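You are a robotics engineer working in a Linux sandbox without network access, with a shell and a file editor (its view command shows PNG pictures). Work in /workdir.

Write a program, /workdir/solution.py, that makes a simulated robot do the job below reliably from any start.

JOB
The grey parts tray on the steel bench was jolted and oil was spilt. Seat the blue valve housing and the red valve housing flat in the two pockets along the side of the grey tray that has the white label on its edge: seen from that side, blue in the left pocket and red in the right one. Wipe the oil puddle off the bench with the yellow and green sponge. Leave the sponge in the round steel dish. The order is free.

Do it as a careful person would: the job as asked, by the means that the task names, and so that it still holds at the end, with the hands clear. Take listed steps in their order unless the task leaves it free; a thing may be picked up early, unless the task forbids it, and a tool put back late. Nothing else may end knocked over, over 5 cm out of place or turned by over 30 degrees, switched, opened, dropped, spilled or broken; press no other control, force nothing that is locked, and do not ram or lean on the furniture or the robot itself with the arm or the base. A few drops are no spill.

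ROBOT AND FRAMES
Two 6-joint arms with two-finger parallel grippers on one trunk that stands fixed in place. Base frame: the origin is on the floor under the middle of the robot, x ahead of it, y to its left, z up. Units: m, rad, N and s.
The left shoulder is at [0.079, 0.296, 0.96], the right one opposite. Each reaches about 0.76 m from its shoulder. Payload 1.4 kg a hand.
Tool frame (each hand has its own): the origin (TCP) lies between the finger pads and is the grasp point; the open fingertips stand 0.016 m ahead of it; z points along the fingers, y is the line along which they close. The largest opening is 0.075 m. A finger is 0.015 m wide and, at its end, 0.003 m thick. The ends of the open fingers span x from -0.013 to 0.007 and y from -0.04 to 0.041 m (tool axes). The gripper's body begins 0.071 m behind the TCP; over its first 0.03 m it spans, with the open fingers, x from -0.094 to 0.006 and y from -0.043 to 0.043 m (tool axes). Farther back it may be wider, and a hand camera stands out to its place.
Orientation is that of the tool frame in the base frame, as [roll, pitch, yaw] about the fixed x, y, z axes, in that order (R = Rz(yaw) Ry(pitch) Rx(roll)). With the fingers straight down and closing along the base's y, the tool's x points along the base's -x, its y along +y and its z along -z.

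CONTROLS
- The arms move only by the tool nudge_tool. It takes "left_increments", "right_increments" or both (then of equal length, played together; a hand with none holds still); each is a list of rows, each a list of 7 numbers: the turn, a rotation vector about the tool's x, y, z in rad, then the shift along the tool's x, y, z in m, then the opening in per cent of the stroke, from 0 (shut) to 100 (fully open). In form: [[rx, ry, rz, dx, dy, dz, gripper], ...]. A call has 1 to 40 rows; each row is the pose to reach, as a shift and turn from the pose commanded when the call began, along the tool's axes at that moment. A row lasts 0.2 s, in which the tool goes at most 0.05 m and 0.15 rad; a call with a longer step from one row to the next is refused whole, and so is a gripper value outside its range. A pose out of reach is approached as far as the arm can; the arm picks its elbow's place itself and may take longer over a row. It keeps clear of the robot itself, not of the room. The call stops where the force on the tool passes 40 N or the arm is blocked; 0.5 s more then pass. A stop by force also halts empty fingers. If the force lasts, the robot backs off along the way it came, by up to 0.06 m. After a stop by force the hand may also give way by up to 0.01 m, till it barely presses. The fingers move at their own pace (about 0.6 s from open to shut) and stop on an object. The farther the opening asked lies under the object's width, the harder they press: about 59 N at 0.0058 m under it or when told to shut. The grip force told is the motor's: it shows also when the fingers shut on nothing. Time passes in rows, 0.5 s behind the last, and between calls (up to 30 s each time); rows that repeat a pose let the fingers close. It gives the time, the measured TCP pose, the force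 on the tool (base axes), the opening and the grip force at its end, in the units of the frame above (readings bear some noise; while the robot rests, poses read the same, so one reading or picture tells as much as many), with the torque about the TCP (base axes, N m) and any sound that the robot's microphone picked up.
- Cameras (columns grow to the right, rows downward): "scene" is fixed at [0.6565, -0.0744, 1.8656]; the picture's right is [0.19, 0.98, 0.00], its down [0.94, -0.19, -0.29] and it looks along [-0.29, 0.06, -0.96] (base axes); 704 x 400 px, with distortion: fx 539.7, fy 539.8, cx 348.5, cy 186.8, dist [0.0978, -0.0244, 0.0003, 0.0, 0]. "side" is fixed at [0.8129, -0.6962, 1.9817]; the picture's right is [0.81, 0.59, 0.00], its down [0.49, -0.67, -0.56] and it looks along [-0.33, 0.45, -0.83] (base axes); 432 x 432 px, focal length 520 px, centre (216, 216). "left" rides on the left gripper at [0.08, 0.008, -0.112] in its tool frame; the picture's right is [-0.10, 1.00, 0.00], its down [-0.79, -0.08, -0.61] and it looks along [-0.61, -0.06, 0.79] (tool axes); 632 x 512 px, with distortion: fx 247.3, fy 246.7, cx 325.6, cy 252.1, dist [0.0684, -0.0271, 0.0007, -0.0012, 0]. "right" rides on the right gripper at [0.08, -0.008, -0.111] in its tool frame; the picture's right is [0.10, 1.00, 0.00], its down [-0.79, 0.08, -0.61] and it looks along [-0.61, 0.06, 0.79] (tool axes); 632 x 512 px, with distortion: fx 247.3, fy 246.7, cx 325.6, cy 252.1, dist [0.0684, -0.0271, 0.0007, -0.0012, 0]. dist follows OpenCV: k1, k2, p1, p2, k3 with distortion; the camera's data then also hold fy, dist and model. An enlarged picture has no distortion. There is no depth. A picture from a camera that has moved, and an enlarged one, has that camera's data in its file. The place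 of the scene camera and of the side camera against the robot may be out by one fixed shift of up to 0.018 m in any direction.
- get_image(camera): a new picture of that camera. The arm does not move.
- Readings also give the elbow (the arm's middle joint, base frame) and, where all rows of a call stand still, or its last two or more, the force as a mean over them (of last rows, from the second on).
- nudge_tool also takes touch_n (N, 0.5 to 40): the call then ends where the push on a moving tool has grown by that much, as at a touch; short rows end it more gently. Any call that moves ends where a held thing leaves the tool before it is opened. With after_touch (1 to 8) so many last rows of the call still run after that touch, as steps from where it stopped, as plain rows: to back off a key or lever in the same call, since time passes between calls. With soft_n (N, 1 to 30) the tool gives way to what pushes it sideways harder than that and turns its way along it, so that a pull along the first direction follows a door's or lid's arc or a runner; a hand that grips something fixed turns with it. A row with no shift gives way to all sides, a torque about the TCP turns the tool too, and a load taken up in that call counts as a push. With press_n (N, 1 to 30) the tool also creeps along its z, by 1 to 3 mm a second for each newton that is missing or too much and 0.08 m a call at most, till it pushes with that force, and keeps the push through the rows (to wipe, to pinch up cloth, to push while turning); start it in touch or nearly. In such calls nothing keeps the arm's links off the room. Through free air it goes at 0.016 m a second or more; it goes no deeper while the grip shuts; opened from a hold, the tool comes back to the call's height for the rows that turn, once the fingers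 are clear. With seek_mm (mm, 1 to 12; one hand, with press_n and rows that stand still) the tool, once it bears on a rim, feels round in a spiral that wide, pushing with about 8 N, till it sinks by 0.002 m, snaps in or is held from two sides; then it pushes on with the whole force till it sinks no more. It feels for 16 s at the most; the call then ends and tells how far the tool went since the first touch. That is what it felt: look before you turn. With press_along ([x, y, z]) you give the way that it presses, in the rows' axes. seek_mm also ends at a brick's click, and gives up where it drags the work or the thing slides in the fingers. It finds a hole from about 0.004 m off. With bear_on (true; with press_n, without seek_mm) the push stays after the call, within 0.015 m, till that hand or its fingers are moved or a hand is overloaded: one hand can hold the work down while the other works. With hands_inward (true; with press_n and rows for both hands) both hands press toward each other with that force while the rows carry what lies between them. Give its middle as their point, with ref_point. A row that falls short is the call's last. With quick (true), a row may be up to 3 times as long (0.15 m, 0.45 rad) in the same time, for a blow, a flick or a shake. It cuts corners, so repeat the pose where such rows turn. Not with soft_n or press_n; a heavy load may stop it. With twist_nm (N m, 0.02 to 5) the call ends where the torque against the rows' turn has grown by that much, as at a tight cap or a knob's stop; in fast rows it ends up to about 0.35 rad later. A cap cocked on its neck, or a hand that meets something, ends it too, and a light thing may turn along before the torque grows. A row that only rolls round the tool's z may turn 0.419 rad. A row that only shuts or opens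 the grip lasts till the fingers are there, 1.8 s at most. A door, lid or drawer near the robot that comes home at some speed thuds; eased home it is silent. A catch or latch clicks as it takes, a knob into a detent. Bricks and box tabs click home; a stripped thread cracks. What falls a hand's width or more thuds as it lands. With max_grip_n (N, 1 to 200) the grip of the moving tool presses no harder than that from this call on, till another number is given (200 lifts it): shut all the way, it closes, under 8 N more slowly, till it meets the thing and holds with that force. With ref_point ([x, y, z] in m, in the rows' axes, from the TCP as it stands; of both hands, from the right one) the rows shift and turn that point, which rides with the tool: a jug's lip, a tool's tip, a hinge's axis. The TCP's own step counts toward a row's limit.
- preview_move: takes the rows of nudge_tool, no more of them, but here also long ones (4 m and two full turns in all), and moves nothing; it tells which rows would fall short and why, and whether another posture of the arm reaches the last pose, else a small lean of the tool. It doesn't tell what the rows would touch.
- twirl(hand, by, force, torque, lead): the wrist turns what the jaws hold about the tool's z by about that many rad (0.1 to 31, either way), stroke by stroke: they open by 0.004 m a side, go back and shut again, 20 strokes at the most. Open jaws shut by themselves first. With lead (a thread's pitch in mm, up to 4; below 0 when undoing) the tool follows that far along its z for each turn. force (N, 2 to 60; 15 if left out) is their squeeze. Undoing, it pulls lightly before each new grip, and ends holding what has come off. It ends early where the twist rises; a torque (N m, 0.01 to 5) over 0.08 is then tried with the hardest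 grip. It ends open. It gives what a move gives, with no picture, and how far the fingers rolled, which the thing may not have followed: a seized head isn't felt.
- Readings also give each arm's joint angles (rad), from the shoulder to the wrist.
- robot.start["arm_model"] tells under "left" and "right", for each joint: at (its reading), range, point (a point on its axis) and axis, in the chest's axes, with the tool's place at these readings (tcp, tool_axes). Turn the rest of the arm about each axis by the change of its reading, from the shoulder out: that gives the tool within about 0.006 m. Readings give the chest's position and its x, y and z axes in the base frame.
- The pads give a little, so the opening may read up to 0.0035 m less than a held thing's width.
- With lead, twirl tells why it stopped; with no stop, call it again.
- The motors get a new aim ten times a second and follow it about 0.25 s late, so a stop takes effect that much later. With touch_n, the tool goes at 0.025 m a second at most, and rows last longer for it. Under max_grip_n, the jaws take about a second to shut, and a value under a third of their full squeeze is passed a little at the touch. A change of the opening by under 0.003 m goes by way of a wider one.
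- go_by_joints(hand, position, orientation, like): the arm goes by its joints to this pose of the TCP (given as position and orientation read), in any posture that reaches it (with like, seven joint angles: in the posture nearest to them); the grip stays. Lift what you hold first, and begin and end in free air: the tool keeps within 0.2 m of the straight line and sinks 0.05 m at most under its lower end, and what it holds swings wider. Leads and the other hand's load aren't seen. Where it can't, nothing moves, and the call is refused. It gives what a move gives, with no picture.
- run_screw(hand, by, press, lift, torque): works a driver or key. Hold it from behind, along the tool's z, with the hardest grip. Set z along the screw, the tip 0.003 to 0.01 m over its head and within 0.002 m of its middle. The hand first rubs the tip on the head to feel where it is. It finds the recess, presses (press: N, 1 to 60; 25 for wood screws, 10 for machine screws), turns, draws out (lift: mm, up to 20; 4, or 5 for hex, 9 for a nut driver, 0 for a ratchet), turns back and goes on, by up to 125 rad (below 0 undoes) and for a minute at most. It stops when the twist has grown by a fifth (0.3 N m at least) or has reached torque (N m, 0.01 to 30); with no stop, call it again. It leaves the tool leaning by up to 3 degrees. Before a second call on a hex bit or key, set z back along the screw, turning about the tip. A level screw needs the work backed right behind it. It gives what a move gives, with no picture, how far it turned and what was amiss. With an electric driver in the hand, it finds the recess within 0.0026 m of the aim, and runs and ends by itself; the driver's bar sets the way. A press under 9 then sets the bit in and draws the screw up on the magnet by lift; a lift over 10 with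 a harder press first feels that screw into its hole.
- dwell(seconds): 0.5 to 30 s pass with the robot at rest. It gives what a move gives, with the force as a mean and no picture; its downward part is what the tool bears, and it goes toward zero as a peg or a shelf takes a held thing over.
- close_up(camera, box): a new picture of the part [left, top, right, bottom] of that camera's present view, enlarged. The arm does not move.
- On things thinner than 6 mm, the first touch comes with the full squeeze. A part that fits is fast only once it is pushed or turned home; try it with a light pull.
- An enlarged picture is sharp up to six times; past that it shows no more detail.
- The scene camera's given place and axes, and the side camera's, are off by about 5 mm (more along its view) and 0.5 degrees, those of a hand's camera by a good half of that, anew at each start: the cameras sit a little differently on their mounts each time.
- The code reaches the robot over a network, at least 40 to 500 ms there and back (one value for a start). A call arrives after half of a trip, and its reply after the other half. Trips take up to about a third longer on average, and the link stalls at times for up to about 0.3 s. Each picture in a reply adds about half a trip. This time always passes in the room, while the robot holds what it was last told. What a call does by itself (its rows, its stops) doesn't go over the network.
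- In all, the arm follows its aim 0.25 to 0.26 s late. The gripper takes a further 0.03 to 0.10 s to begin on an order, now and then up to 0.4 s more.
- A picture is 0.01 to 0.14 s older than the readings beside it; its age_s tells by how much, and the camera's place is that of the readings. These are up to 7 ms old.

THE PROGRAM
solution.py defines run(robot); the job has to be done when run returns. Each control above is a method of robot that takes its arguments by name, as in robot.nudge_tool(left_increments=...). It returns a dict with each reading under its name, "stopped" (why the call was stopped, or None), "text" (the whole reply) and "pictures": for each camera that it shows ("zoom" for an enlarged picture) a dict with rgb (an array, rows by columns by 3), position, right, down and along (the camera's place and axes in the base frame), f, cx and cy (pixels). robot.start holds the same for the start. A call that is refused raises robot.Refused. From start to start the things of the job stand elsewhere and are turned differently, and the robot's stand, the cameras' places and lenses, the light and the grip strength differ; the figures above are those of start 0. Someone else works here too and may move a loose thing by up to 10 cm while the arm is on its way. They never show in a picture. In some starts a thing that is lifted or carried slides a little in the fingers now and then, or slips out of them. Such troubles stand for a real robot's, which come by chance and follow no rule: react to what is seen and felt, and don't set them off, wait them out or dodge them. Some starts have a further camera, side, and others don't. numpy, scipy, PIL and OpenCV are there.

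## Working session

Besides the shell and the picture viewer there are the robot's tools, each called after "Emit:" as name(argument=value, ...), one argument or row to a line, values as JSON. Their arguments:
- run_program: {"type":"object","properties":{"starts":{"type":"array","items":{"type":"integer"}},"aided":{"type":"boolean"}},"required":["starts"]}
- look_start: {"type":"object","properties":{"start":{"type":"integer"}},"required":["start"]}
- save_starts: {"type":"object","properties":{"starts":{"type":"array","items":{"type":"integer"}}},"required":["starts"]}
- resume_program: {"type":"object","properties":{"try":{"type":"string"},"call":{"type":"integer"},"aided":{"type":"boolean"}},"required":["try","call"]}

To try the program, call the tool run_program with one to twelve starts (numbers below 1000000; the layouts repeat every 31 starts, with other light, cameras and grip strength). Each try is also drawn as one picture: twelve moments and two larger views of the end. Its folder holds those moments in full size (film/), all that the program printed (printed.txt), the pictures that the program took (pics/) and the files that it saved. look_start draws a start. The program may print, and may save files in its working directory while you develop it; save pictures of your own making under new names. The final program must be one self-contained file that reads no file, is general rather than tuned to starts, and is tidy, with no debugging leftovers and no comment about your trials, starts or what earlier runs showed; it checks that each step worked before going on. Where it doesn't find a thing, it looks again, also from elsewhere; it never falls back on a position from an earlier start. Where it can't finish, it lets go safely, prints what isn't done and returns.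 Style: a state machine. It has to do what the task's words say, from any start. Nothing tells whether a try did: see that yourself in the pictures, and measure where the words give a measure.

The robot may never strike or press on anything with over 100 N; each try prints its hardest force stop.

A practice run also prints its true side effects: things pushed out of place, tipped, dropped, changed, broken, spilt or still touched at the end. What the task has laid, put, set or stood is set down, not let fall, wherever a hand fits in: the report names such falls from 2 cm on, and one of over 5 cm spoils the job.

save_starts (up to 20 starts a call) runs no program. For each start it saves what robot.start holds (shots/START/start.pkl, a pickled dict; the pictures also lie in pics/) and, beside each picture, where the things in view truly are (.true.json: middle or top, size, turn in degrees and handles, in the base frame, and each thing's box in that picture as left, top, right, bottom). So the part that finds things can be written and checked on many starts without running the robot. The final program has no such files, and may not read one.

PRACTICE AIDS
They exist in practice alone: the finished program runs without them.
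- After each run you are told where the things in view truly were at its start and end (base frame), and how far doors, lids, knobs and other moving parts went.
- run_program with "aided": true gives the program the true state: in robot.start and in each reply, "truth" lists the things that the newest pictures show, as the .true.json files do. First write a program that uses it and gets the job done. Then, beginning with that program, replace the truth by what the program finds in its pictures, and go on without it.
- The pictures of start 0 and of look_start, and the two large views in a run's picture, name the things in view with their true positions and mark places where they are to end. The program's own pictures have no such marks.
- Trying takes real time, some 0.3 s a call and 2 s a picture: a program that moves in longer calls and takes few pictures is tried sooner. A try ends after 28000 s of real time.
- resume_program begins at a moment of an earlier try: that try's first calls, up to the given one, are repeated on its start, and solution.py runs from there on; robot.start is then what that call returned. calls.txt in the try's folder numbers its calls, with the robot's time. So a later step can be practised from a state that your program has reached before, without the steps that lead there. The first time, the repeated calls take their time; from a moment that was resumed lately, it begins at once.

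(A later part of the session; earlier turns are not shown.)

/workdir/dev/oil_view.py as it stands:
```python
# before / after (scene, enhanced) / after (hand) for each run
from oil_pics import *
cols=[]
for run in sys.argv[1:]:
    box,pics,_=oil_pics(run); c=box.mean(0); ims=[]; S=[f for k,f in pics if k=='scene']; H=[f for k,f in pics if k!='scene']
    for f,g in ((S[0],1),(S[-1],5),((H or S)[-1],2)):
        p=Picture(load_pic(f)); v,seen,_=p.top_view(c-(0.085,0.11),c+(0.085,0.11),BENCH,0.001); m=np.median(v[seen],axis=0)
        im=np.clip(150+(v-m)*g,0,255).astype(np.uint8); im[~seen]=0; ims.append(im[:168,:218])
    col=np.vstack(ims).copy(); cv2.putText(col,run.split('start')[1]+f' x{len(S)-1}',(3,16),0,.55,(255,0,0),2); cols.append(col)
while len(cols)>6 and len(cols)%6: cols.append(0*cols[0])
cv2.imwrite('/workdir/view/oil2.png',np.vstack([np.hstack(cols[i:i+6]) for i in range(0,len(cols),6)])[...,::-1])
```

Emit:
run_program(
  starts=[132,133,134,135,136,137,138,139,140,141,142,143],
)

```text
start 132: the program ran to its end; ended at 209 s after 132 calls; force stops 0; side effects: none; picture: runs/026_start132/film.png
truly, at the start (base frame, m): valve housing middle [0.397, 0.137, 0.811], turned -7.0 degrees; grey tray first pocket top [0.474, 0.377, 0.808], turned -90.0 degrees; valve housing middle [0.592, 0.144, 0.811], turned 0.0 degrees; grey tray second pocket top [0.474, 0.283, 0.808], turned -90.0 degrees; sponge middle [0.435, 0.053, 0.816]; screw dish top [0.468, -0.318, 0.814], turned 172.0 degrees; part tray middle [0.51, 0.33, 0.808], turned -90.0 degrees; valve housing middle [0.546, 0.283, 0.819], turned -90.0 degrees; valve housing middle [0.546, 0.377, 0.819], turned -90.0 degrees; steel parts dish middle [0.468, -0.318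, 0.821], turned 172.0 degrees; part tray middle [0.712, 0.15, 0.808], turned -92.0 degrees
truly, at the end (base frame, m): valve housing middle [0.474, 0.377, 0.819], turned -90.0 degrees; grey tray first pocket top [0.474, 0.377, 0.808], turned -90.0 degrees; valve housing middle [0.475, 0.285, 0.819], turned -90.0 degrees; grey tray second pocket top [0.474, 0.283, 0.808], turned -90.0 degrees; sponge middle [0.471, -0.318, 0.83]; screw dish top [0.468, -0.318, 0.814], turned 172.0 degrees; steel parts dish middle [0.468, -0.318, 0.821], turned 172.0 degrees; part tray middle [0.51, 0.33, 0.808], turned -90.0 degrees; valve housing middle [0.546, 0.377, 0.819], turned -90.0 degrees; valve housing middle [0.546, 0.283, 0.819], turned -90.0 degrees
truly, parts that move: cell lamp switch turns from 0 (shut) to 90 (open) degrees: 90 at the start, 90 to 90 on the way, 90 at the end; start button slides from 0 (shut) to 4 (open) mm: -0 at the start, -0 to -0 on the way, -0 at the end; reset button slides from 0 (shut) to 4 (open) mm: -0 at the start, -0 to -0 on the way, -0 at the end; tools drawer slides from 0 (shut) to 400 (open) mm: 0 at the start, 0 to 0 on the way, 0 at the end; spares drawer slides from 0 (shut) to 400 (open) mm: 0 at the start, 0 to 0 on the way, 0 at the end
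The job is done.
calls 132 clock 208.3 cpu 24

start 133: the program ran to its end; ended at 237 s after 144 calls; force stops 0; side effects: none; picture: runs/026_start133/film.png
truly, at the start (base frame, m): valve housing middle [0.389, 0.164, 0.811], turned -161.0 degrees; grey tray first pocket top [0.474, 0.377, 0.808], turned -90.0 degrees; valve housing middle [0.536, 0.165, 0.811], turned 52.0 degrees; grey tray second pocket top [0.474, 0.283, 0.808], turned -90.0 degrees; sponge middle [0.569, 0.021, 0.816]; screw dish top [0.473, -0.367, 0.814], turned -8.0 degrees; part tray middle [0.51, 0.33, 0.808], turned -90.0 degrees; valve housing middle [0.546, 0.283, 0.819], turned -90.0 degrees; valve housing middle [0.546, 0.377, 0.819], turned -90.0 degrees; steel parts dish middle [0.473, -0.367, 0.821], turned -8.0 degrees; part tray middle [0.712, 0.15, 0.808], turned -92.0 degrees; dust plug middle [0.748, 0.209, 0.835], turned -92.0 degrees
truly, at the end (base frame, m): valve housing middle [0.473, 0.376, 0.819], turned -90.0 degrees; grey tray first pocket top [0.474, 0.377, 0.808], turned -90.0 degrees; valve housing middle [0.474, 0.283, 0.819], turned -90.0 degrees; grey tray second pocket top [0.474, 0.283, 0.808], turned -90.0 degrees; sponge middle [0.477, -0.368, 0.83]; screw dish top [0.473, -0.367, 0.814], turned -8.0 degrees; steel parts dish middle [0.473, -0.367, 0.821], turned -8.0 degrees; part tray middle [0.51, 0.33, 0.808], turned -90.0 degrees; valve housing middle [0.546, 0.377, 0.819], turned -90.0 degrees; valve housing middle [0.546, 0.283, 0.819], turned -90.0 degrees
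truly, parts that move: cell lamp switch turns from 0 (shut) to 90 (open) degrees: 90 at the start, 90 to 90 on the way, 90 at the end; start button slides from 0 (shut) to 4 (open) mm: -0 at the start, -0 to -0 on the way, -0 at the end; reset button slides from 0 (shut) to 4 (open) mm: -0 at the start, -0 to -0 on the way, -0 at the end; test button slides from 0 (shut) to 4 (open) mm: -0 at the start, -0 to -0 on the way, -0 at the end; tools drawer slides from 0 (shut) to 400 (open) mm: 0 at the start, 0 to 0 on the way, 0 at the end
The job is done.
calls 144 clock 237.1 cpu 28

start 134: the program ran to its end; ended at 237 s after 136 calls; force stops 0; side effects: none; picture: runs/026_start134/film.png
truly, at the start (base frame, m): valve housing middle [0.36, 0.062, 0.811], turned -15.0 degrees; grey tray first pocket top [0.424, 0.277, 0.808], turned -90.0 degrees; valve housing middle [0.509, 0.08, 0.811], turned 1.0 degrees; grey tray second pocket top [0.424, 0.183, 0.808], turned -90.0 degrees; sponge middle [0.38, -0.012, 0.816]; screw dish top [0.482, -0.359, 0.814], turned 58.0 degrees; part tray middle [0.46, 0.23, 0.808], turned -90.0 degrees; valve housing middle [0.496, 0.183, 0.819], turned -90.0 degrees; valve housing middle [0.496, 0.277, 0.819], turned -90.0 degrees; steel parts dish middle [0.482, -0.359, 0.821], turned 58.0 degrees; part tray middle [0.662, 0.05, 0.808], turned -92.0 degrees; dust plug middle [0.698, 0.109, 0.835], turned -92.0 degrees; valve housing middle [0.7, 0.096, 0.819], turned -92.0 degrees; dust plug middle [0.695, 0.015, 0.835], turned -92.0 degrees; valve housing middle [0.696, 0.002, 0.819], turned -92.0 degrees
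truly, at the end (base frame, m): valve housing middle [0.424, 0.278, 0.819], turned -90.0 degrees; grey tray first pocket top [0.424, 0.277, 0.808], turned -90.0 degrees; valve housing middle [0.424, 0.185, 0.819], turned -90.0 degrees; grey tray second pocket top [0.424, 0.183, 0.808], turned -90.0 degrees; sponge middle [0.486, -0.359, 0.83]; screw dish top [0.482, -0.359, 0.814], turned 58.0 degrees; steel parts dish middle [0.482, -0.359, 0.821], turned 58.0 degrees; valve housing middle [0.496, 0.277, 0.819], turned -90.0 degrees; part tray middle [0.46, 0.23, 0.808], turned -90.0 degrees; tools drawer middle [0.484, -0.449, 0.647], slid to 0.0 (shut 0.0, open 0.4); start button middle [0.645, 0.482, 0.862], slid to -0.0 (shut 0.0, open 0.004); cell lamp switch middle [0.645, 0.432, 0.867], turned to 90.0 degrees (shut 0.0, open 90.0); reset button middle [0.645, 0.528, 0.862], slid to -0.0 (shut 0.0, open 0.004); valve housing middle [0.496, 0.183, 0.819], turned -90.0 degrees; shuttle switch middle [0.645, 0.582, 0.867], turned to 0.0 degrees (shut 0.0, open 90.0)
truly, parts that move: start button slides from 0 (shut) to 4 (open) mm: -0 at the start, -0 to -0 on the way, -0 at the end; cell lamp switch turns from 0 (shut) to 90 (open) degrees: 90 at the start, 90 to 90 on the way, 90 at the end; reset button slides from 0 (shut) to 4 (open) mm: -0 at the start, -0 to -0 on the way, -0 at the end; tools drawer slides from 0 (shut) to 400 (open) mm: 0 at the start, 0 to 0 on the way, 0 at the end; shuttle switch turns from 0 (shut) to 90 (open) degrees: 0 at the start, 0 to 0 on the way, 0 at the end; bench emergency stop slides from 0 (shut) to 7 (open) mm: 0 at the start, 0 to 0 on the way, 0 at the end; spares drawer slides from 0 (shut) to 400 (open) mm: 0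 at the start, 0 to 0 on the way, 0 at the end; ultrasonic bath timer knob turns from 0 (shut) to 270 (open) degrees: 0 at the start, 0 to 0 on the way, 0 at the end
APPROACH: the left camera does not show the blue housing
The job is done.
calls 136 clock 236.5 cpu 24

start 135: the program ran to its end; ended at 216 s after 146 calls; force stops 0; side effects: none; picture: runs/026_start135/film.png
truly, at the start (base frame, m): valve housing middle [0.425, 0.069, 0.811], turned 59.0 degrees; grey tray first pocket top [0.424, 0.327, 0.808], turned -90.0 degrees; valve housing middle [0.519, 0.091, 0.811], turned 41.0 degrees; grey tray second pocket top [0.424, 0.233, 0.808], turned -90.0 degrees; sponge middle [0.502, -0.046, 0.816]; screw dish top [0.469, -0.423, 0.814], turned -34.0 degrees; valve housing middle [0.496, 0.233, 0.819], turned -90.0 degrees; part tray middle [0.46, 0.28, 0.808], turned -90.0 degrees; valve housing middle [0.496, 0.327, 0.819], turned -90.0 degrees; part tray middle [0.662, 0.1, 0.808], turned -92.0 degrees; dust plug middle [0.698, 0.159, 0.835], turned -92.0 degrees; dust plug middle [0.695, 0.065, 0.835], turned -92.0 degrees; steel parts dish middle [0.469, -0.423, 0.821], turned -34.0 degrees; valve housing middle [0.7, 0.146, 0.819], turned -92.0 degrees; code reader middle [0.674, -0.199, 0.883], turned -160.0 degrees; valve housing middle [0.696, 0.052, 0.819], turned -92.0 degrees
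truly, at the end (base frame, m): valve housing middle [0.423, 0.325, 0.819], turned -90.0 degrees; grey tray first pocket top [0.424, 0.327, 0.808], turned -90.0 degrees; valve housing middle [0.424, 0.234, 0.819], turned -90.0 degrees; grey tray second pocket top [0.424, 0.233, 0.808], turned -90.0 degrees; sponge middle [0.467, -0.422, 0.83]; screw dish top [0.469, -0.423, 0.814], turned -34.0 degrees; steel parts dish middle [0.469, -0.423, 0.821], turned -34.0 degrees; valve housing middle [0.496, 0.327, 0.819], turned -90.0 degrees; part tray middle [0.46, 0.28, 0.808], turned -90.0 degrees; valve housing middle [0.496, 0.233, 0.819], turned -90.0 degrees; tools drawer middle [0.483, -0.399, 0.647], slid to 0.0 (shut 0.0, open 0.4)
truly, parts that move: cell lamp switch turns from 0 (shut) to 90 (open) degrees: 90 at the start, 90 to 90 on the way, 90 at the end; start button slides from 0 (shut) to 4 (open) mm: -0 at the start, -0 to -0 on the way, -0 at the end; tools drawer slides from 0 (shut) to 400 (open) mm: 0 at the start, 0 to 0 on the way, 0 at the end; reset button slides from 0 (shut) to 4 (open) mm: -0 at the start, -0 to -0 on the way, -0 at the end; parts scale tare button slides from 0 (shut) to 2 (open) mm: -0 at the start, -0 to -0 on the way, -0 at the end; ultrasonic bath timer knob turns from 0 (shut) to 270 (open) degrees: 0 at the start, 0 to 0 on the way, 0 at the end
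SEAT: the blue housing is not in the fingers
The job is done.
calls 146 clock 216.1 cpu 24

start 136: the program ran to its end; ended at 213 s after 127 calls; force stops 0; side effects: none; picture: runs/026_start136/film.png
truly, at the start (base frame, m): valve housing middle [0.449, 0.1, 0.811], turned -9.0 degrees; grey tray first pocket top [0.474, 0.327, 0.808], turned -90.0 degrees; valve housing middle [0.536, 0.1, 0.811], turned -12.0 degrees; grey tray second pocket top [0.474, 0.233, 0.808], turned -90.0 degrees; sponge middle [0.618, -0.081, 0.816]; screw dish top [0.491, -0.351, 0.814], turned 166.0 degrees; part tray middle [0.51, 0.28, 0.808], turned -90.0 degrees; valve housing middle [0.546, 0.233, 0.819], turned -90.0 degrees; steel parts dish middle [0.491, -0.351, 0.821], turned 166.0 degrees; valve housing middle [0.546, 0.327, 0.819], turned -90.0 degrees; code reader middle [0.724, -0.199, 0.883], turned -160.0 degrees
truly, at the end (base frame, m): valve housing middle [0.473, 0.328, 0.819], turned -90.0 degrees; grey tray first pocket top [0.474, 0.327, 0.808], turned -90.0 degrees; valve housing middle [0.475, 0.235, 0.819], turned -90.0 degrees; grey tray second pocket top [0.474, 0.233, 0.808], turned -90.0 degrees; sponge middle [0.49, -0.351, 0.83]; screw dish top [0.491, -0.351, 0.814], turned 166.0 degrees; steel parts dish middle [0.491, -0.351, 0.821], turned 166.0 degrees; part tray middle [0.51, 0.28, 0.808], turned -90.0 degrees; valve housing middle [0.546, 0.327, 0.819], turned -90.0 degrees
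truly, parts that move: cell lamp switch turns from 0 (shut) to 90 (open) degrees: 90 at the start, 90 to 90 on the way, 90 at the end; start button slides from 0 (shut) to 4 (open) mm: -0 at the start, -0 to -0 on the way, -0 at the end; reset button slides from 0 (shut) to 4 (open) mm: -0 at the start, -0 to -0 on the way, -0 at the end; gauge plunger slides from 0 (shut) to 29 (open) mm: -0 at the start, -0 to -0 on the way, -0 at the end; test button slides from 0 (shut) to 4 (open) mm: -0 at the start, -0 to -0 on the way, -0 at the end; tools drawer slides from 0 (shut) to 400 (open) mm: 0 at the start, 0 to 0 on the way, 0 at the end; spares drawer slides from 0 (shut) to 400 (open) mm: 0 at the start, 0 to 0 on the way, 0 at the end; ultrasonic bath timer knob turns from 0 (shut) to 270 (open) degrees: 0 at the start, 0 to 0 on the way, 0 at the end
The job is done.
calls 127 clock 212.8 cpu 26

start 137: the program ran to its end; ended at 281 s after 155 calls; force stops 0; side effects: none; picture: runs/026_start137/film.png
truly, at the start (base frame, m): valve housing middle [0.405, 0.167, 0.811], turned -30.0 degrees; grey tray first pocket top [0.474, 0.377, 0.808], turned -90.0 degrees; valve housing middle [0.568, 0.157, 0.811], turned -30.0 degrees; grey tray second pocket top [0.474, 0.283, 0.808], turned -90.0 degrees; sponge middle [0.472, 0.049, 0.816]; screw dish top [0.432, -0.304, 0.814], turned 112.0 degrees; part tray middle [0.51, 0.33, 0.808], turned -90.0 degrees; valve housing middle [0.546, 0.283, 0.819], turned -90.0 degrees; valve housing middle [0.546, 0.377, 0.819], turned -90.0 degrees; steel parts dish middle [0.432, -0.304, 0.821], turned 112.0 degrees; part tray middle [0.712, 0.15, 0.808], turned -92.0 degrees
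truly, at the end (base frame, m): valve housing middle [0.474, 0.376, 0.819], turned -90.0 degrees; grey tray first pocket top [0.474, 0.377, 0.808], turned -90.0 degrees; valve housing middle [0.474, 0.283, 0.819], turned -89.0 degrees; grey tray second pocket top [0.474, 0.283, 0.808], turned -90.0 degrees; sponge middle [0.436, -0.306, 0.83]; screw dish top [0.432, -0.304, 0.814], turned 112.0 degrees; steel parts dish middle [0.432, -0.304, 0.821], turned 112.0 degrees; part tray middle [0.51, 0.33, 0.808], turned -90.0 degrees; valve housing middle [0.546, 0.377, 0.819], turned -90.0 degrees; valve housing middle [0.546, 0.283, 0.819], turned -90.0 degrees
truly, parts that move: cell lamp switch turns from 0 (shut) to 90 (open) degrees: 90 at the start, 90 to 90 on the way, 90 at the end; start button slides from 0 (shut) to 4 (open) mm: -0 at the start, -0 to -0 on the way, -0 at the end; reset button slides from 0 (shut) to 4 (open) mm: -0 at the start, -0 to -0 on the way, -0 at the end; shuttle switch turns from 0 (shut) to 90 (open) degrees: 0 at the start, 0 to 0 on the way, 0 at the end; tools drawer slides from 0 (shut) to 400 (open) mm: 0 at the start, 0 to 0 on the way, 0 at the end; spares drawer slides from 0 (shut) to 400 (open) mm: 0 at the start, 0 to 0 on the way, 0 at the end
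SEAT: the red housing is not in the fingers
The job is done.
calls 155 clock 280.4 cpu 25

start 138: the program ran to its end; ended at 280 s after 157 calls; force stops 0; side effects: none; picture: runs/026_start138/film.png
truly, at the start (base frame, m): valve housing middle [0.391, 0.143, 0.811], turned 138.0 degrees; grey tray first pocket top [0.474, 0.377, 0.808], turned -90.0 degrees; valve housing middle [0.534, 0.146, 0.811], turned 25.0 degrees; grey tray second pocket top [0.474, 0.283, 0.808], turned -90.0 degrees; sponge middle [0.591, -0.068, 0.816]; screw dish top [0.445, -0.288, 0.814], turned 63.0 degrees; steel parts dish middle [0.445, -0.288, 0.821], turned 63.0 degrees; part tray middle [0.51, 0.33, 0.808], turned -90.0 degrees; valve housing middle [0.546, 0.283, 0.819], turned -90.0 degrees; valve housing middle [0.546, 0.377, 0.819], turned -90.0 degrees
truly, at the end (base frame, m): valve housing middle [0.474, 0.377, 0.819], turned -90.0 degrees; grey tray first pocket top [0.474, 0.377, 0.808], turned -90.0 degrees; valve housing middle [0.474, 0.283, 0.819], turned -90.0 degrees; grey tray second pocket top [0.474, 0.283, 0.808], turned -90.0 degrees; sponge middle [0.445, -0.29, 0.83]; screw dish top [0.445, -0.288, 0.814], turned 63.0 degrees; steel parts dish middle [0.445, -0.288, 0.821], turned 63.0 degrees; part tray middle [0.51, 0.33, 0.808], turned -90.0 degrees; valve housing middle [0.546, 0.377, 0.819], turned -90.0 degrees; valve housing middle [0.546, 0.283, 0.819], turned -90.0 degrees
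truly, parts that move: cell lamp switch turns from 0 (shut) to 90 (open) degrees: 90 at the start, 90 to 90 on the way, 90 at the end; start button slides from 0 (shut) to 4 (open) mm: -0 at the start, -0 to -0 on the way, -0 at the end; reset button slides from 0 (shut) to 4 (open) mm: -0 at the start, -0 to -0 on the way, -0 at the end; tools drawer slides from 0 (shut) to 400 (open) mm: 0 at the start, 0 to 0 on the way, 0 at the end; gauge plunger slides from 0 (shut) to 29 (open) mm: -0 at the start, -0 to -0 on the way, -0 at the end; spares drawer slides from 0 (shut) to 400 (open) mm: 0 at the start, 0 to 0 on the way, 0 at the end
APPROACH: the blue housing is not where it was seen before
The job is done.
calls 157 clock 280.1 cpu 42

start 139: the program ran to its end; ended at 236 s after 121 calls; force stops 0; side effects: none; picture: runs/026_start139/film.png
truly, at the start (base frame, m): valve housing middle [0.356, 0.062, 0.811], turned 138.0 degrees; grey tray first pocket top [0.424, 0.277, 0.808], turned -90.0 degrees; valve housing middle [0.545, 0.029, 0.811], turned 57.0 degrees; grey tray second pocket top [0.424, 0.183, 0.808], turned -90.0 degrees; sponge middle [0.381, -0.05, 0.816]; screw dish top [0.413, -0.361, 0.814], turned -12.0 degrees; part tray middle [0.46, 0.23, 0.808], turned -90.0 degrees; valve housing middle [0.496, 0.183, 0.819], turned -90.0 degrees; valve housing middle [0.496, 0.277, 0.819], turned -90.0 degrees; steel parts dish middle [0.413, -0.361, 0.821], turned -12.0 degrees; code reader middle [0.674, -0.249, 0.883], turned -160.0 degrees; part tray middle [0.662, 0.05, 0.808], turned -92.0 degrees; dust plug middle [0.698, 0.109, 0.835], turned -92.0 degrees; valve housing middle [0.7, 0.096, 0.819],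 turned -92.0 degrees; dust plug middle [0.695, 0.015, 0.835], turned -92.0 degrees
truly, at the end (base frame, m): valve housing middle [0.424, 0.277, 0.819], turned -90.0 degrees; grey tray first pocket top [0.424, 0.277, 0.808], turned -90.0 degrees; valve housing middle [0.424, 0.184, 0.819], turned 90.0 degrees; grey tray second pocket top [0.424, 0.183, 0.808], turned -90.0 degrees; sponge middle [0.413, -0.363, 0.83]; screw dish top [0.413, -0.361, 0.814], turned -12.0 degrees; steel parts dish middle [0.413, -0.361, 0.821], turned -12.0 degrees; valve housing middle [0.496, 0.277, 0.819], turned -90.0 degrees; part tray middle [0.46, 0.23, 0.808], turned -90.0 degrees; tools drawer middle [0.483, -0.449, 0.647], slid to 0.0 (shut 0.0, open 0.4); start button middle [0.645, 0.482, 0.862], slid to -0.0 (shut 0.0, open 0.004); reset button middle [0.645, 0.528, 0.862], slid to -0.0 (shut 0.0, open 0.004); cell lamp switch middle [0.645, 0.432, 0.867], turned to 90.0 degrees (shut 0.0, open 90.0)
truly, parts that move: start button slides from 0 (shut) to 4 (open) mm: -0 at the start, -0 to -0 on the way, -0 at the end; cell lamp switch turns from 0 (shut) to 90 (open) degrees: 90 at the start, 90 to 90 on the way, 90 at the end; reset button slides from 0 (shut) to 4 (open) mm: -0 at the start, -0 to -0 on the way, -0 at the end; tools drawer slides from 0 (shut) to 400 (open) mm: 0 at the start, 0 to 0 on the way, 0 at the end; shuttle switch turns from 0 (shut) to 90 (open) degrees: 0 at the start, 0 to 0 on the way, 0 at the end; spares drawer slides from 0 (shut) to 400 (open) mm: 0 at the start, 0 to 0 on the way, 0 at the end
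APPROACH: the blue housing is not where it was seen before
The job is done.
calls 121 clock 235.3 cpu 52

start 140: the program ran to its end; ended at 189 s after 131 calls; force stops 0; side effects: none; picture: runs/026_start140/film.png
truly, at the start (base frame, m): valve housing middle [0.414, 0.125, 0.811], turned 160.0 degrees; grey tray first pocket top [0.424, 0.327, 0.808], turned -90.0 degrees; valve housing middle [0.487, 0.107, 0.811], turned 93.0 degrees; grey tray second pocket top [0.424, 0.233, 0.808], turned -90.0 degrees; sponge middle [0.557, -0.07, 0.816]; screw dish top [0.422, -0.387, 0.814], turned -12.0 degrees; valve housing middle [0.496, 0.327, 0.819], turned -90.0 degrees; part tray middle [0.46, 0.28, 0.808], turned -90.0 degrees; valve housing middle [0.496, 0.233, 0.819], turned -90.0 degrees; steel parts dish middle [0.422, -0.387, 0.821], turned -12.0 degrees; cell lamp switch middle [0.645, 0.482, 0.867], turned to 90.0 degrees (shut 0.0, open 90.0); start button middle [0.645, 0.532, 0.862], slid to -0.0 (shut 0.0, open 0.004); reset button middle [0.645, 0.578, 0.862], slid to -0.0 (shut 0.0, open 0.004); code reader middle [0.674, -0.199, 0.883], turned -160.0 degrees; shuttle switch middle [0.645, 0.632, 0.867], turned to 0.0 degrees (shut 0.0, open 90.0)
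truly, at the end (base frame, m): valve housing middle [0.423, 0.328, 0.819], turned -90.0 degrees; grey tray first pocket top [0.424, 0.327, 0.808], turned -90.0 degrees; valve housing middle [0.424, 0.233, 0.819], turned -90.0 degrees; grey tray second pocket top [0.424, 0.233, 0.808], turned -90.0 degrees; sponge middle [0.424, -0.388, 0.83]; screw dish top [0.422, -0.387, 0.814], turned -12.0 degrees; steel parts dish middle [0.422, -0.387, 0.821], turned -12.0 degrees; valve housing middle [0.496, 0.327, 0.819], turned -90.0 degrees; part tray middle [0.46, 0.28, 0.808], turned -90.0 degrees; valve housing middle [0.496, 0.233, 0.819], turned -90.0 degrees
truly, parts that move: cell lamp switch turns from 0 (shut) to 90 (open) degrees: 90 at the start, 90 to 90 on the way, 90 at the end; start button slides from 0 (shut) to 4 (open) mm: -0 at the start, -0 to -0 on the way, -0 at the end; reset button slides from 0 (shut) to 4 (open) mm: -0 at the start, -0 to -0 on the way, -0 at the end; shuttle switch turns from 0 (shut) to 90 (open) degrees: 0 at the start, 0 to 0 on the way, 0 at the end; tools drawer slides from 0 (shut) to 400 (open) mm: 0 at the start, 0 to 0 on the way, 0 at the end; ultrasonic bath timer knob turns from 0 (shut) to 270 (open) degrees: 0 at the start, 0 to 0 on the way, 0 at the end
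APPROACH: the red housing is not where it was seen before
The job is done.
calls 131 clock 189.2 cpu 21

start 141: the program ran to its end; ended at 198 s after 124 calls; force stops 0; side effects: none; picture: runs/026_start141/film.png
truly, at the start (base frame, m): valve housing middle [0.423, 0.114, 0.811], turned -89.0 degrees; grey tray first pocket top [0.424, 0.327, 0.808], turned -90.0 degrees; valve housing middle [0.53, 0.093, 0.811], turned -113.0 degrees; grey tray second pocket top [0.424, 0.233, 0.808], turned -90.0 degrees; sponge middle [0.434, -0.011, 0.816]; screw dish top [0.461, -0.376, 0.814], turned 52.0 degrees; part tray middle [0.46, 0.28, 0.808], turned -90.0 degrees; valve housing middle [0.496, 0.233, 0.819], turned -90.0 degrees; valve housing middle [0.496, 0.327, 0.819], turned -90.0 degrees; steel parts dish middle [0.461, -0.376, 0.821], turned 52.0 degrees; code reader middle [0.674, -0.199, 0.883], turned -160.0 degrees; part tray middle [0.662, 0.1, 0.808], turned -92.0 degrees; dust plug middle [0.698, 0.159, 0.835], turned -92.0 degrees; valve housing middle [0.7, 0.146, 0.819], turned -92.0 degrees; dust plug middle [0.695, 0.065, 0.835], turned -92.0 degrees
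truly, at the end (base frame, m): valve housing middle [0.423, 0.327, 0.819], turned -90.0 degrees; grey tray first pocket top [0.424, 0.327, 0.808], turned -90.0 degrees; valve housing middle [0.424, 0.232, 0.819], turned -90.0 degrees; grey tray second pocket top [0.424, 0.233, 0.808], turned -90.0 degrees; sponge middle [0.466, -0.373, 0.83]; screw dish top [0.461, -0.376, 0.814], turned 52.0 degrees; steel parts dish middle [0.461, -0.376, 0.821], turned 52.0 degrees; valve housing middle [0.496, 0.327, 0.819], turned -90.0 degrees; part tray middle [0.46, 0.28, 0.808], turned -90.0 degrees; valve housing middle [0.496, 0.233, 0.819], turned -90.0 degrees; tools drawer middle [0.483, -0.399, 0.647], slid to 0.0 (shut 0.0, open 0.4); cell lamp switch middle [0.645, 0.482, 0.867], turned to 90.0 degrees (shut 0.0, open 90.0)
truly, parts that move: cell lamp switch turns from 0 (shut) to 90 (open) degrees: 90 at the start, 90 to 90 on the way, 90 at the end; start button slides from 0 (shut) to 4 (open) mm: -0 at the start, -0 to -0 on the way, -0 at the end; tools drawer slides from 0 (shut) to 400 (open) mm: 0 at the start, 0 to 0 on the way, 0 at the end; reset button slides from 0 (shut) to 4 (open) mm: -0 at the start, -0 to -0 on the way, -0 at the end; shuttle switch turns from 0 (shut) to 90 (open) degrees: 0 at the start, 0 to 0 on the way, 0 at the end
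The job is done.
calls 124 clock 197.2 cpu 20

start 142: the program ran to its end; ended at 210 s after 141 calls; force stops 0; side effects: none; picture: runs/026_start142/film.png
truly, at the start (base frame, m): valve housing middle [0.388, 0.166, 0.811], turned -161.0 degrees; grey tray first pocket top [0.474, 0.377, 0.808], turned -90.0 degrees; valve housing middle [0.564, 0.159, 0.811], turned -148.0 degrees; grey tray second pocket top [0.474, 0.283, 0.808], turned -90.0 degrees; sponge middle [0.48, 0.066, 0.816]; screw dish top [0.494, -0.341, 0.814], turned -62.0 degrees; part tray middle [0.51, 0.33, 0.808], turned -90.0 degrees; valve housing middle [0.546, 0.283, 0.819], turned -90.0 degrees; valve housing middle [0.546, 0.377, 0.819], turned -90.0 degrees; steel parts dish middle [0.494, -0.341, 0.821], turned -62.0 degrees; part tray middle [0.712, 0.15, 0.808], turned -92.0 degrees
truly, at the end (base frame, m): valve housing middle [0.473, 0.377, 0.819], turned -90.0 degrees; grey tray first pocket top [0.474, 0.377, 0.808], turned -90.0 degrees; valve housing middle [0.474, 0.282, 0.819], turned -90.0 degrees; grey tray second pocket top [0.474, 0.283, 0.808], turned -90.0 degrees; sponge middle [0.497, -0.342, 0.83]; screw dish top [0.494, -0.341, 0.814], turned -62.0 degrees; steel parts dish middle [0.494, -0.341, 0.821], turned -62.0 degrees; part tray middle [0.51, 0.33, 0.808], turned -90.0 degrees; valve housing middle [0.546, 0.377, 0.819], turned -90.0 degrees; valve housing middle [0.546, 0.283, 0.819], turned -90.0 degrees
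truly, parts that move: cell lamp switch turns from 0 (shut) to 90 (open) degrees: 90 at the start, 90 to 90 on the way, 90 at the end; start button slides from 0 (shut) to 4 (open) mm: -0 at the start, -0 to -0 on the way, -0 at the end; reset button slides from 0 (shut) to 4 (open) mm: -0 at the start, -0 to -0 on the way, -0 at the end; tools drawer slides from 0 (shut) to 400 (open) mm: 0 at the start, 0 to 0 on the way, 0 at the end
The job is done.
calls 141 clock 210.2 cpu 30

start 143: the program ran to its end; ended at 189 s after 125 calls; force stops 0; side effects: none; picture: runs/026_start143/film.png
truly, at the start (base frame, m): valve housing middle [0.475, 0.08, 0.811], turned -49.0 degrees; grey tray first pocket top [0.524, 0.327, 0.808], turned -90.0 degrees; valve housing middle [0.59, 0.094, 0.811], turned -38.0 degrees; grey tray second pocket top [0.524, 0.233, 0.808], turned -90.0 degrees; sponge middle [0.469, -0.012, 0.816]; screw dish top [0.487, -0.319, 0.814], turned 89.0 degrees; part tray middle [0.56, 0.28, 0.808], turned -90.0 degrees; valve housing middle [0.596, 0.233, 0.819], turned -90.0 degrees; steel parts dish middle [0.487, -0.319, 0.821], turned 89.0 degrees; valve housing middle [0.596, 0.327, 0.819], turned -90.0 degrees
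truly, at the end (base frame, m): valve housing middle [0.523, 0.328, 0.819], turned -90.0 degrees; grey tray first pocket top [0.524, 0.327, 0.808], turned -90.0 degrees; valve housing middle [0.524, 0.235, 0.819], turned -90.0 degrees; grey tray second pocket top [0.524, 0.233, 0.808], turned -90.0 degrees; sponge middle [0.488, -0.32, 0.83]; screw dish top [0.487, -0.319, 0.814], turned 89.0 degrees; steel parts dish middle [0.487, -0.319, 0.821], turned 89.0 degrees; part tray middle [0.56, 0.28, 0.808], turned -90.0 degrees
truly, parts that move: cell lamp switch turns from 0 (shut) to 90 (open) degrees: 90 at the start, 90 to 90 on the way, 90 at the end; start button slides from 0 (shut) to 4 (open) mm: -0 at the start, -0 to -0 on the way, -0 at the end; reset button slides from 0 (shut) to 4 (open) mm: -0 at the start, -0 to -0 on the way, -0 at the end; tools drawer slides from 0 (shut) to 400 (open) mm: 0 at the start, 0 to 0 on the way, 0 at the end; spares drawer slides from 0 (shut) to 400 (open) mm: 0 at the start, 0 to 0 on the way, 0 at the end
The job is done.
calls 125 clock 188.3 cpu 27
```

```bash
cd /workdir/dev; python3 oil_view.py $(for s in $(seq 132 143); do echo 026_start$s; done); cd ..; cat dev/st.sh; for s in 134 139; do echo == $s; sed -n '/STATE APPROACH/,/STATE PICK/p' runs/026_start$s/log.txt | grep -v "others\|   oil\|map grey\|map steel\|map sponge\|fit grey\|fit steel\|fit sponge" | cut -c1-160 | head -34; done
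```

```text
#!/bin/bash
grep 'STATE\|PRINT' /workdir/runs/$1/log.txt | grep -v 'SURVEY\|CHOOSE\|RECOVER' | sed -e 's/^\[ *\([0-9]*\) *[0-9.]*\] */\1 /; s/STATE //; s/ housing//; s/PRINT [A-Z_]*:/!/; s/ None//' | cut -c1-48 | tr '\n' ';'; echo
== 134
[ 12   18.8] STATE APPROACH blue housing
[ 13   24.0]  move left 6 (350.3,59.3,893.2) yaw165.1 tilt0.2 miss [2.3 0.6 1.7] 0.3 F [-7.0, 6.6, -2.1] open 0.0749 0.1  
[ 14   24.0]    fit blue housing  0.04 OK  s0.93 c0.89 v1.00 (345.3,50.8,798.0) yaw164.3 tilt2.3
[ 14   24.0]    err left [-10.7   1.7   1.6] [1.  0.1 0.4]
[ 14   24.0]    plan left blue housing  (349.9,58.2,800.0) yaw165.0 tilt0.0 tool (347.9,58.7,826.5) yaw165.0 tilt0.0 open 0.042 base 6.0 6.1   0.1s
[ 15   27.0]  move left 6 (348.9,58.7,851.8) yaw164.9 tilt0.5 miss [1.  0.  1.8] 0.5 F [0.5, 0.4, 1.8] open 0.0419 0.1  
[ 16   27.0]    fit blue housing  0.015 BAD s0.06 c-0.01 v0.86 (363.4,71.8,803.8) yaw157.8 tilt0.2
[ 17   27.0]    fit blue housing  0.04 BAD s0.51 c0.92 v0.64 (381.8,95.1,789.0) yaw171.5 tilt5.9
[ 17   27.0]    fit blue housing  0.05 BAD s0.53 c0.91 v0.61 (382.7,92.6,791.4) yaw170.8 tilt1.6
[ 17   27.0]    fit blue housing  0.13 BAD s0.55 c0.90 v0.47 (376.1,91.0,804.9) yaw-9.5 tilt1.2
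[ 17   27.0] PRINT APPROACH: the left camera does not show the blue housing
[ 17   27.0] STATE RECOVER blue housing
[ 18   31.1]  move left 5 (349.8,59.1,901.6) yaw164.9 tilt0.6 miss [ 0.9  0.4 -0.2] 0.1 F [1.1, 0.0, -2.2] open 0.0419 0.1  
[ 18   31.1] STATE SURVEY blue housing
[ 19   35.3]  move left 16 (219.3,480.2,998.2) yaw-134.4 tilt0.4 miss [-0.7  0.2 -1.8] 0.5 F [-0.5, -1.5, -1.3] open 0.0419 0.1  
[ 21   35.3]    fit blue housing  0.01 OK  s0.89 c0.90 v1.00 (386.5,93.3,786.8) yaw170.1 tilt0.1
[ 21   35.3]    fit blue housing 1 0.01 BAD s0.36 c0.90 v1.00 (384.0,89.1,789.7) yaw-10.1 tilt0.0
[ 21   35.3]    fit blue housing 2 0.01 OK  s0.69 c0.90 v1.00 (386.5,93.2,787.2) yaw170.1 tilt0.1
[ 21   35.3]    fit blue housing 3 0.01 BAD s0.54 c0.90 v1.00 (384.8,99.6,768.7) yaw-9.9 tilt0.0
[ 21   35.3]    fit red housing  0.02 OK  s0.77 c0.93 v1.00 (495.9,79.7,785.3) yaw-179.1 tilt0.0
[ 21   35.3]    map red housing 0 (496.5,76.1,800.0) yaw-179.1 tilt0.0
[ 21   35.3]    map blue housing 0 (388.6,89.9,800.0) yaw170.1 tilt0.0
[ 21   35.3] STATE CHOOSE blue housing
[ 21   35.3]    plan left blue housing  (388.6,89.9,800.0) yaw170.1 tilt0.0 tool (386.6,90.2,826.5) yaw170.1 tilt0.0 open 0.054 base 0.0 6.1   0.0s
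[ 21   35.3]    plan left red housing  (496.5,76.1,800.0) yaw-179.1 tilt0.0 tool (492.9,76.0,826.6) yaw-179.1 tilt12.0 open 0.054 base 7.4 10.3   0.2s
[ 21   35.3]    plan right sponge  (370.7,-17.0,800.0) yaw3.5 tilt0.0 tool (368.7,-17.1,826.5) yaw-176.5 tilt0.0 open 0.075 base 0.0 2.6   0.1s
[ 21   35.3] STATE APPROACH red housing
[ 22   42.4]  move left 17 (488.5,76.0,893.6) yaw-178.8 tilt12.4 miss [1.8 0.1 2.7] 0.5 F [-10.9, 6.9, -1.9] open 0.0749 0.1  
[ 23   42.4]    fit red housing  0.04 OK  s0.95 c0.89 v1.00 (501.2,75.6,800.0) yaw-179.4 tilt0.2
[ 23   42.4]    err left [-15.4   2.4  -0. ] [-0.1 -0.1  0.3]
[ 23   42.4]    plan left red housing  (496.5,76.1,800.0) yaw-179.1 tilt0.0 tool (492.4,76.0,826.4) yaw-179.1 tilt16.0 open 0.054 base 10.6 10.7   0.2s
[ 24   45.6]  move left 6 (493.3,76.6,850.7) yaw-179.3 tilt16.0 miss [0.8 0.6 0.7] 0.3 F [10.9, -5.2, -0.4] open 0.0541 0.0  
[ 25   45.6]    fit red housing  0.015 OK  s0.96 c0.90 v1.00 (495.9,76.1,802.2) yaw-178.8 tilt1.3
[ 25   45.6]    err left [-13.7   2.3  -2.2] [-0.1  1.2  0. ]
== 139
[ 12   17.4] STATE APPROACH blue housing
[ 13   29.0]  move left 9 (353.9,41.1,892.6) yaw138.0 tilt0.5 miss [ 0.8 -0.8  1.1] 0.5 F [-6.2, 6.5, -1.4] open 0.0749 0.0  
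[ 14   29.0]    fit blue housing  0.04 OK  s0.95 c0.86 v1.00 (355.1,34.0,799.4) yaw-42.8 tilt1.6
[ 14   29.0]    err left [ -1.3 -15.4  -0.9] [-1.4  2.8  3.1]
[ 14   29.0]    plan left blue housing  (354.6,40.6,800.0) yaw-41.9 tilt0.0 tool (353.1,41.9,826.5) yaw138.1 tilt0.0 open 0.054 base 0.0 0.1   0.0s
[ 15   31.7]  move left 6 (354.5,42.4,851.5) yaw138.2 tilt0.2 miss [1.3 0.5 1.5] 0.2 F [1.1, -0.4, 2.1] open 0.0539 0.0  
[ 16   31.7]    fit blue housing  0.015 BAD s0.09 c0.23 v0.87 (370.6,51.4,799.5) yaw-40.9 tilt0.2
[ 17   31.7]    fit blue housing  0.04 BAD s0.31 c0.86 v0.67 (405.6,37.9,787.6) yaw-55.3 tilt6.9
[ 17   31.7]    fit blue housing  0.05 BAD s0.50 c0.82 v0.56 (414.2,27.4,795.4) yaw-49.0 tilt8.5
[ 17   31.7]    fit blue housing  0.13 OK  s0.87 c0.82 v0.57 (413.4,31.7,799.7) yaw-57.1 tilt0.4
[ 17   31.7]    err left [ -1.3 -15.4  -0.9] [-1.5  2.5  3.1]
[ 17   31.7] PRINT APPROACH: the blue housing is not where it was seen before
[ 17   31.7] STATE RECOVER blue housing
[ 18   35.5]  move left 5 (354.9,43.1,900.8) yaw138.2 tilt0.6 miss [ 0.4  0.7 -0.7] 0.2 F [-0.4, 2.3, -3.1] open 0.0539 0.1  
[ 18   35.5] STATE SURVEY blue housing
[ 19   39.6]  move left 16 (221.4,480.6,997.0) yaw-134.3 tilt0.4 miss [ 1.4  0.6 -3. ] 0.4 F [-5.1, -5.3, -4.1] open 0.0539 0.0  
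[ 21   39.6]    fit blue housing  0.01 OK  s0.95 c0.95 v1.00 (412.1,32.1,783.6) yaw-57.5 tilt0.0
[ 21   39.6]    fit blue housing 1 0.01 BAD s0.40 c0.90 v1.00 (417.4,32.9,801.9) yaw122.4 tilt0.0
[ 21   39.6]    fit blue housing 2 0.01 OK  s0.67 c0.90 v1.00 (412.6,32.5,790.6) yaw-57.6 tilt0.0
[ 21   39.6]    fit blue housing 3 0.01 BAD s0.37 c0.90 v1.00 (417.8,33.5,810.4) yaw122.4 tilt0.0
[ 21   39.6]    fit red housing  0.02 OK  s0.87 c0.95 v1.00 (543.2,7.7,808.7) yaw-122.4 tilt0.0
[ 21   39.6]    map red housing 0 (544.0,6.6,800.0) yaw-122.4 tilt0.0
[ 21   39.6]    map blue housing 0 (412.8,33.8,800.0) yaw-57.5 tilt0.0
[ 21   39.6] STATE CHOOSE blue housing
[ 21   39.6]    plan left blue housing  (412.8,33.8,800.0) yaw-57.5 tilt0.0 tool (411.8,35.5,826.5) yaw122.5 tilt0.0 open 0.054 base 0.0 5.4   0.0s
[ 21   39.6]    plan left red housing  (544.0,6.6,800.0) yaw-122.4 tilt0.0 tool (539.3,9.5,825.6) yaw147.6 tilt28.0 open 0.075 base 43.8 48.6   7.5s
[ 21   39.6]    plan right sponge  (380.0,-73.0,800.0) yaw158.5 tilt0.0 tool (378.1,-72.3,826.5) yaw158.5 tilt0.0 open 0.075 base 0.0 2.3   0.2s
[ 21   39.6] STATE APPROACH blue housing
[ 22   54.4]  move left 18 (402.0,57.4,897.9) yaw127.6 tilt0.1 miss [ 0.2 -1.5  0.8] 0.3 F [-8.9, 5.8, -2.4] open 0.0749 0.1  
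[ 23   55.4]  move left 1 (411.5,35.4,891.9) yaw122.5 tilt0.1 miss [-0.3 -0.1  0.4] 0.1 F [-11.3, 7.8, -2.5] open 0.0749 0.1  
[ 24   55.4]    fit blue housing  0.04 OK  s0.95 c0.89 v1.00 (416.9,34.8,801.0) yaw-60.5 tilt4.2
[ 24   55.4]    err left [  0.7 -14.2  -0.9] [-1.5  3.9  2.9]
[ 24   55.4]    plan left blue housing  (412.8,33.8,800.0) yaw-57.5 tilt0.0 tool (411.8,35.5,826.5) yaw122.5 tilt0.0 open 0.054 base 0.0 0.3   0.0s
[ 25   58.3]  move left 6 (412.0,35.8,850.8) yaw122.6 tilt0.2 miss [0.2 0.3 0.8] 0.3 F [9.1, -7.3, 1.1] open 0.0539 0.0  
```

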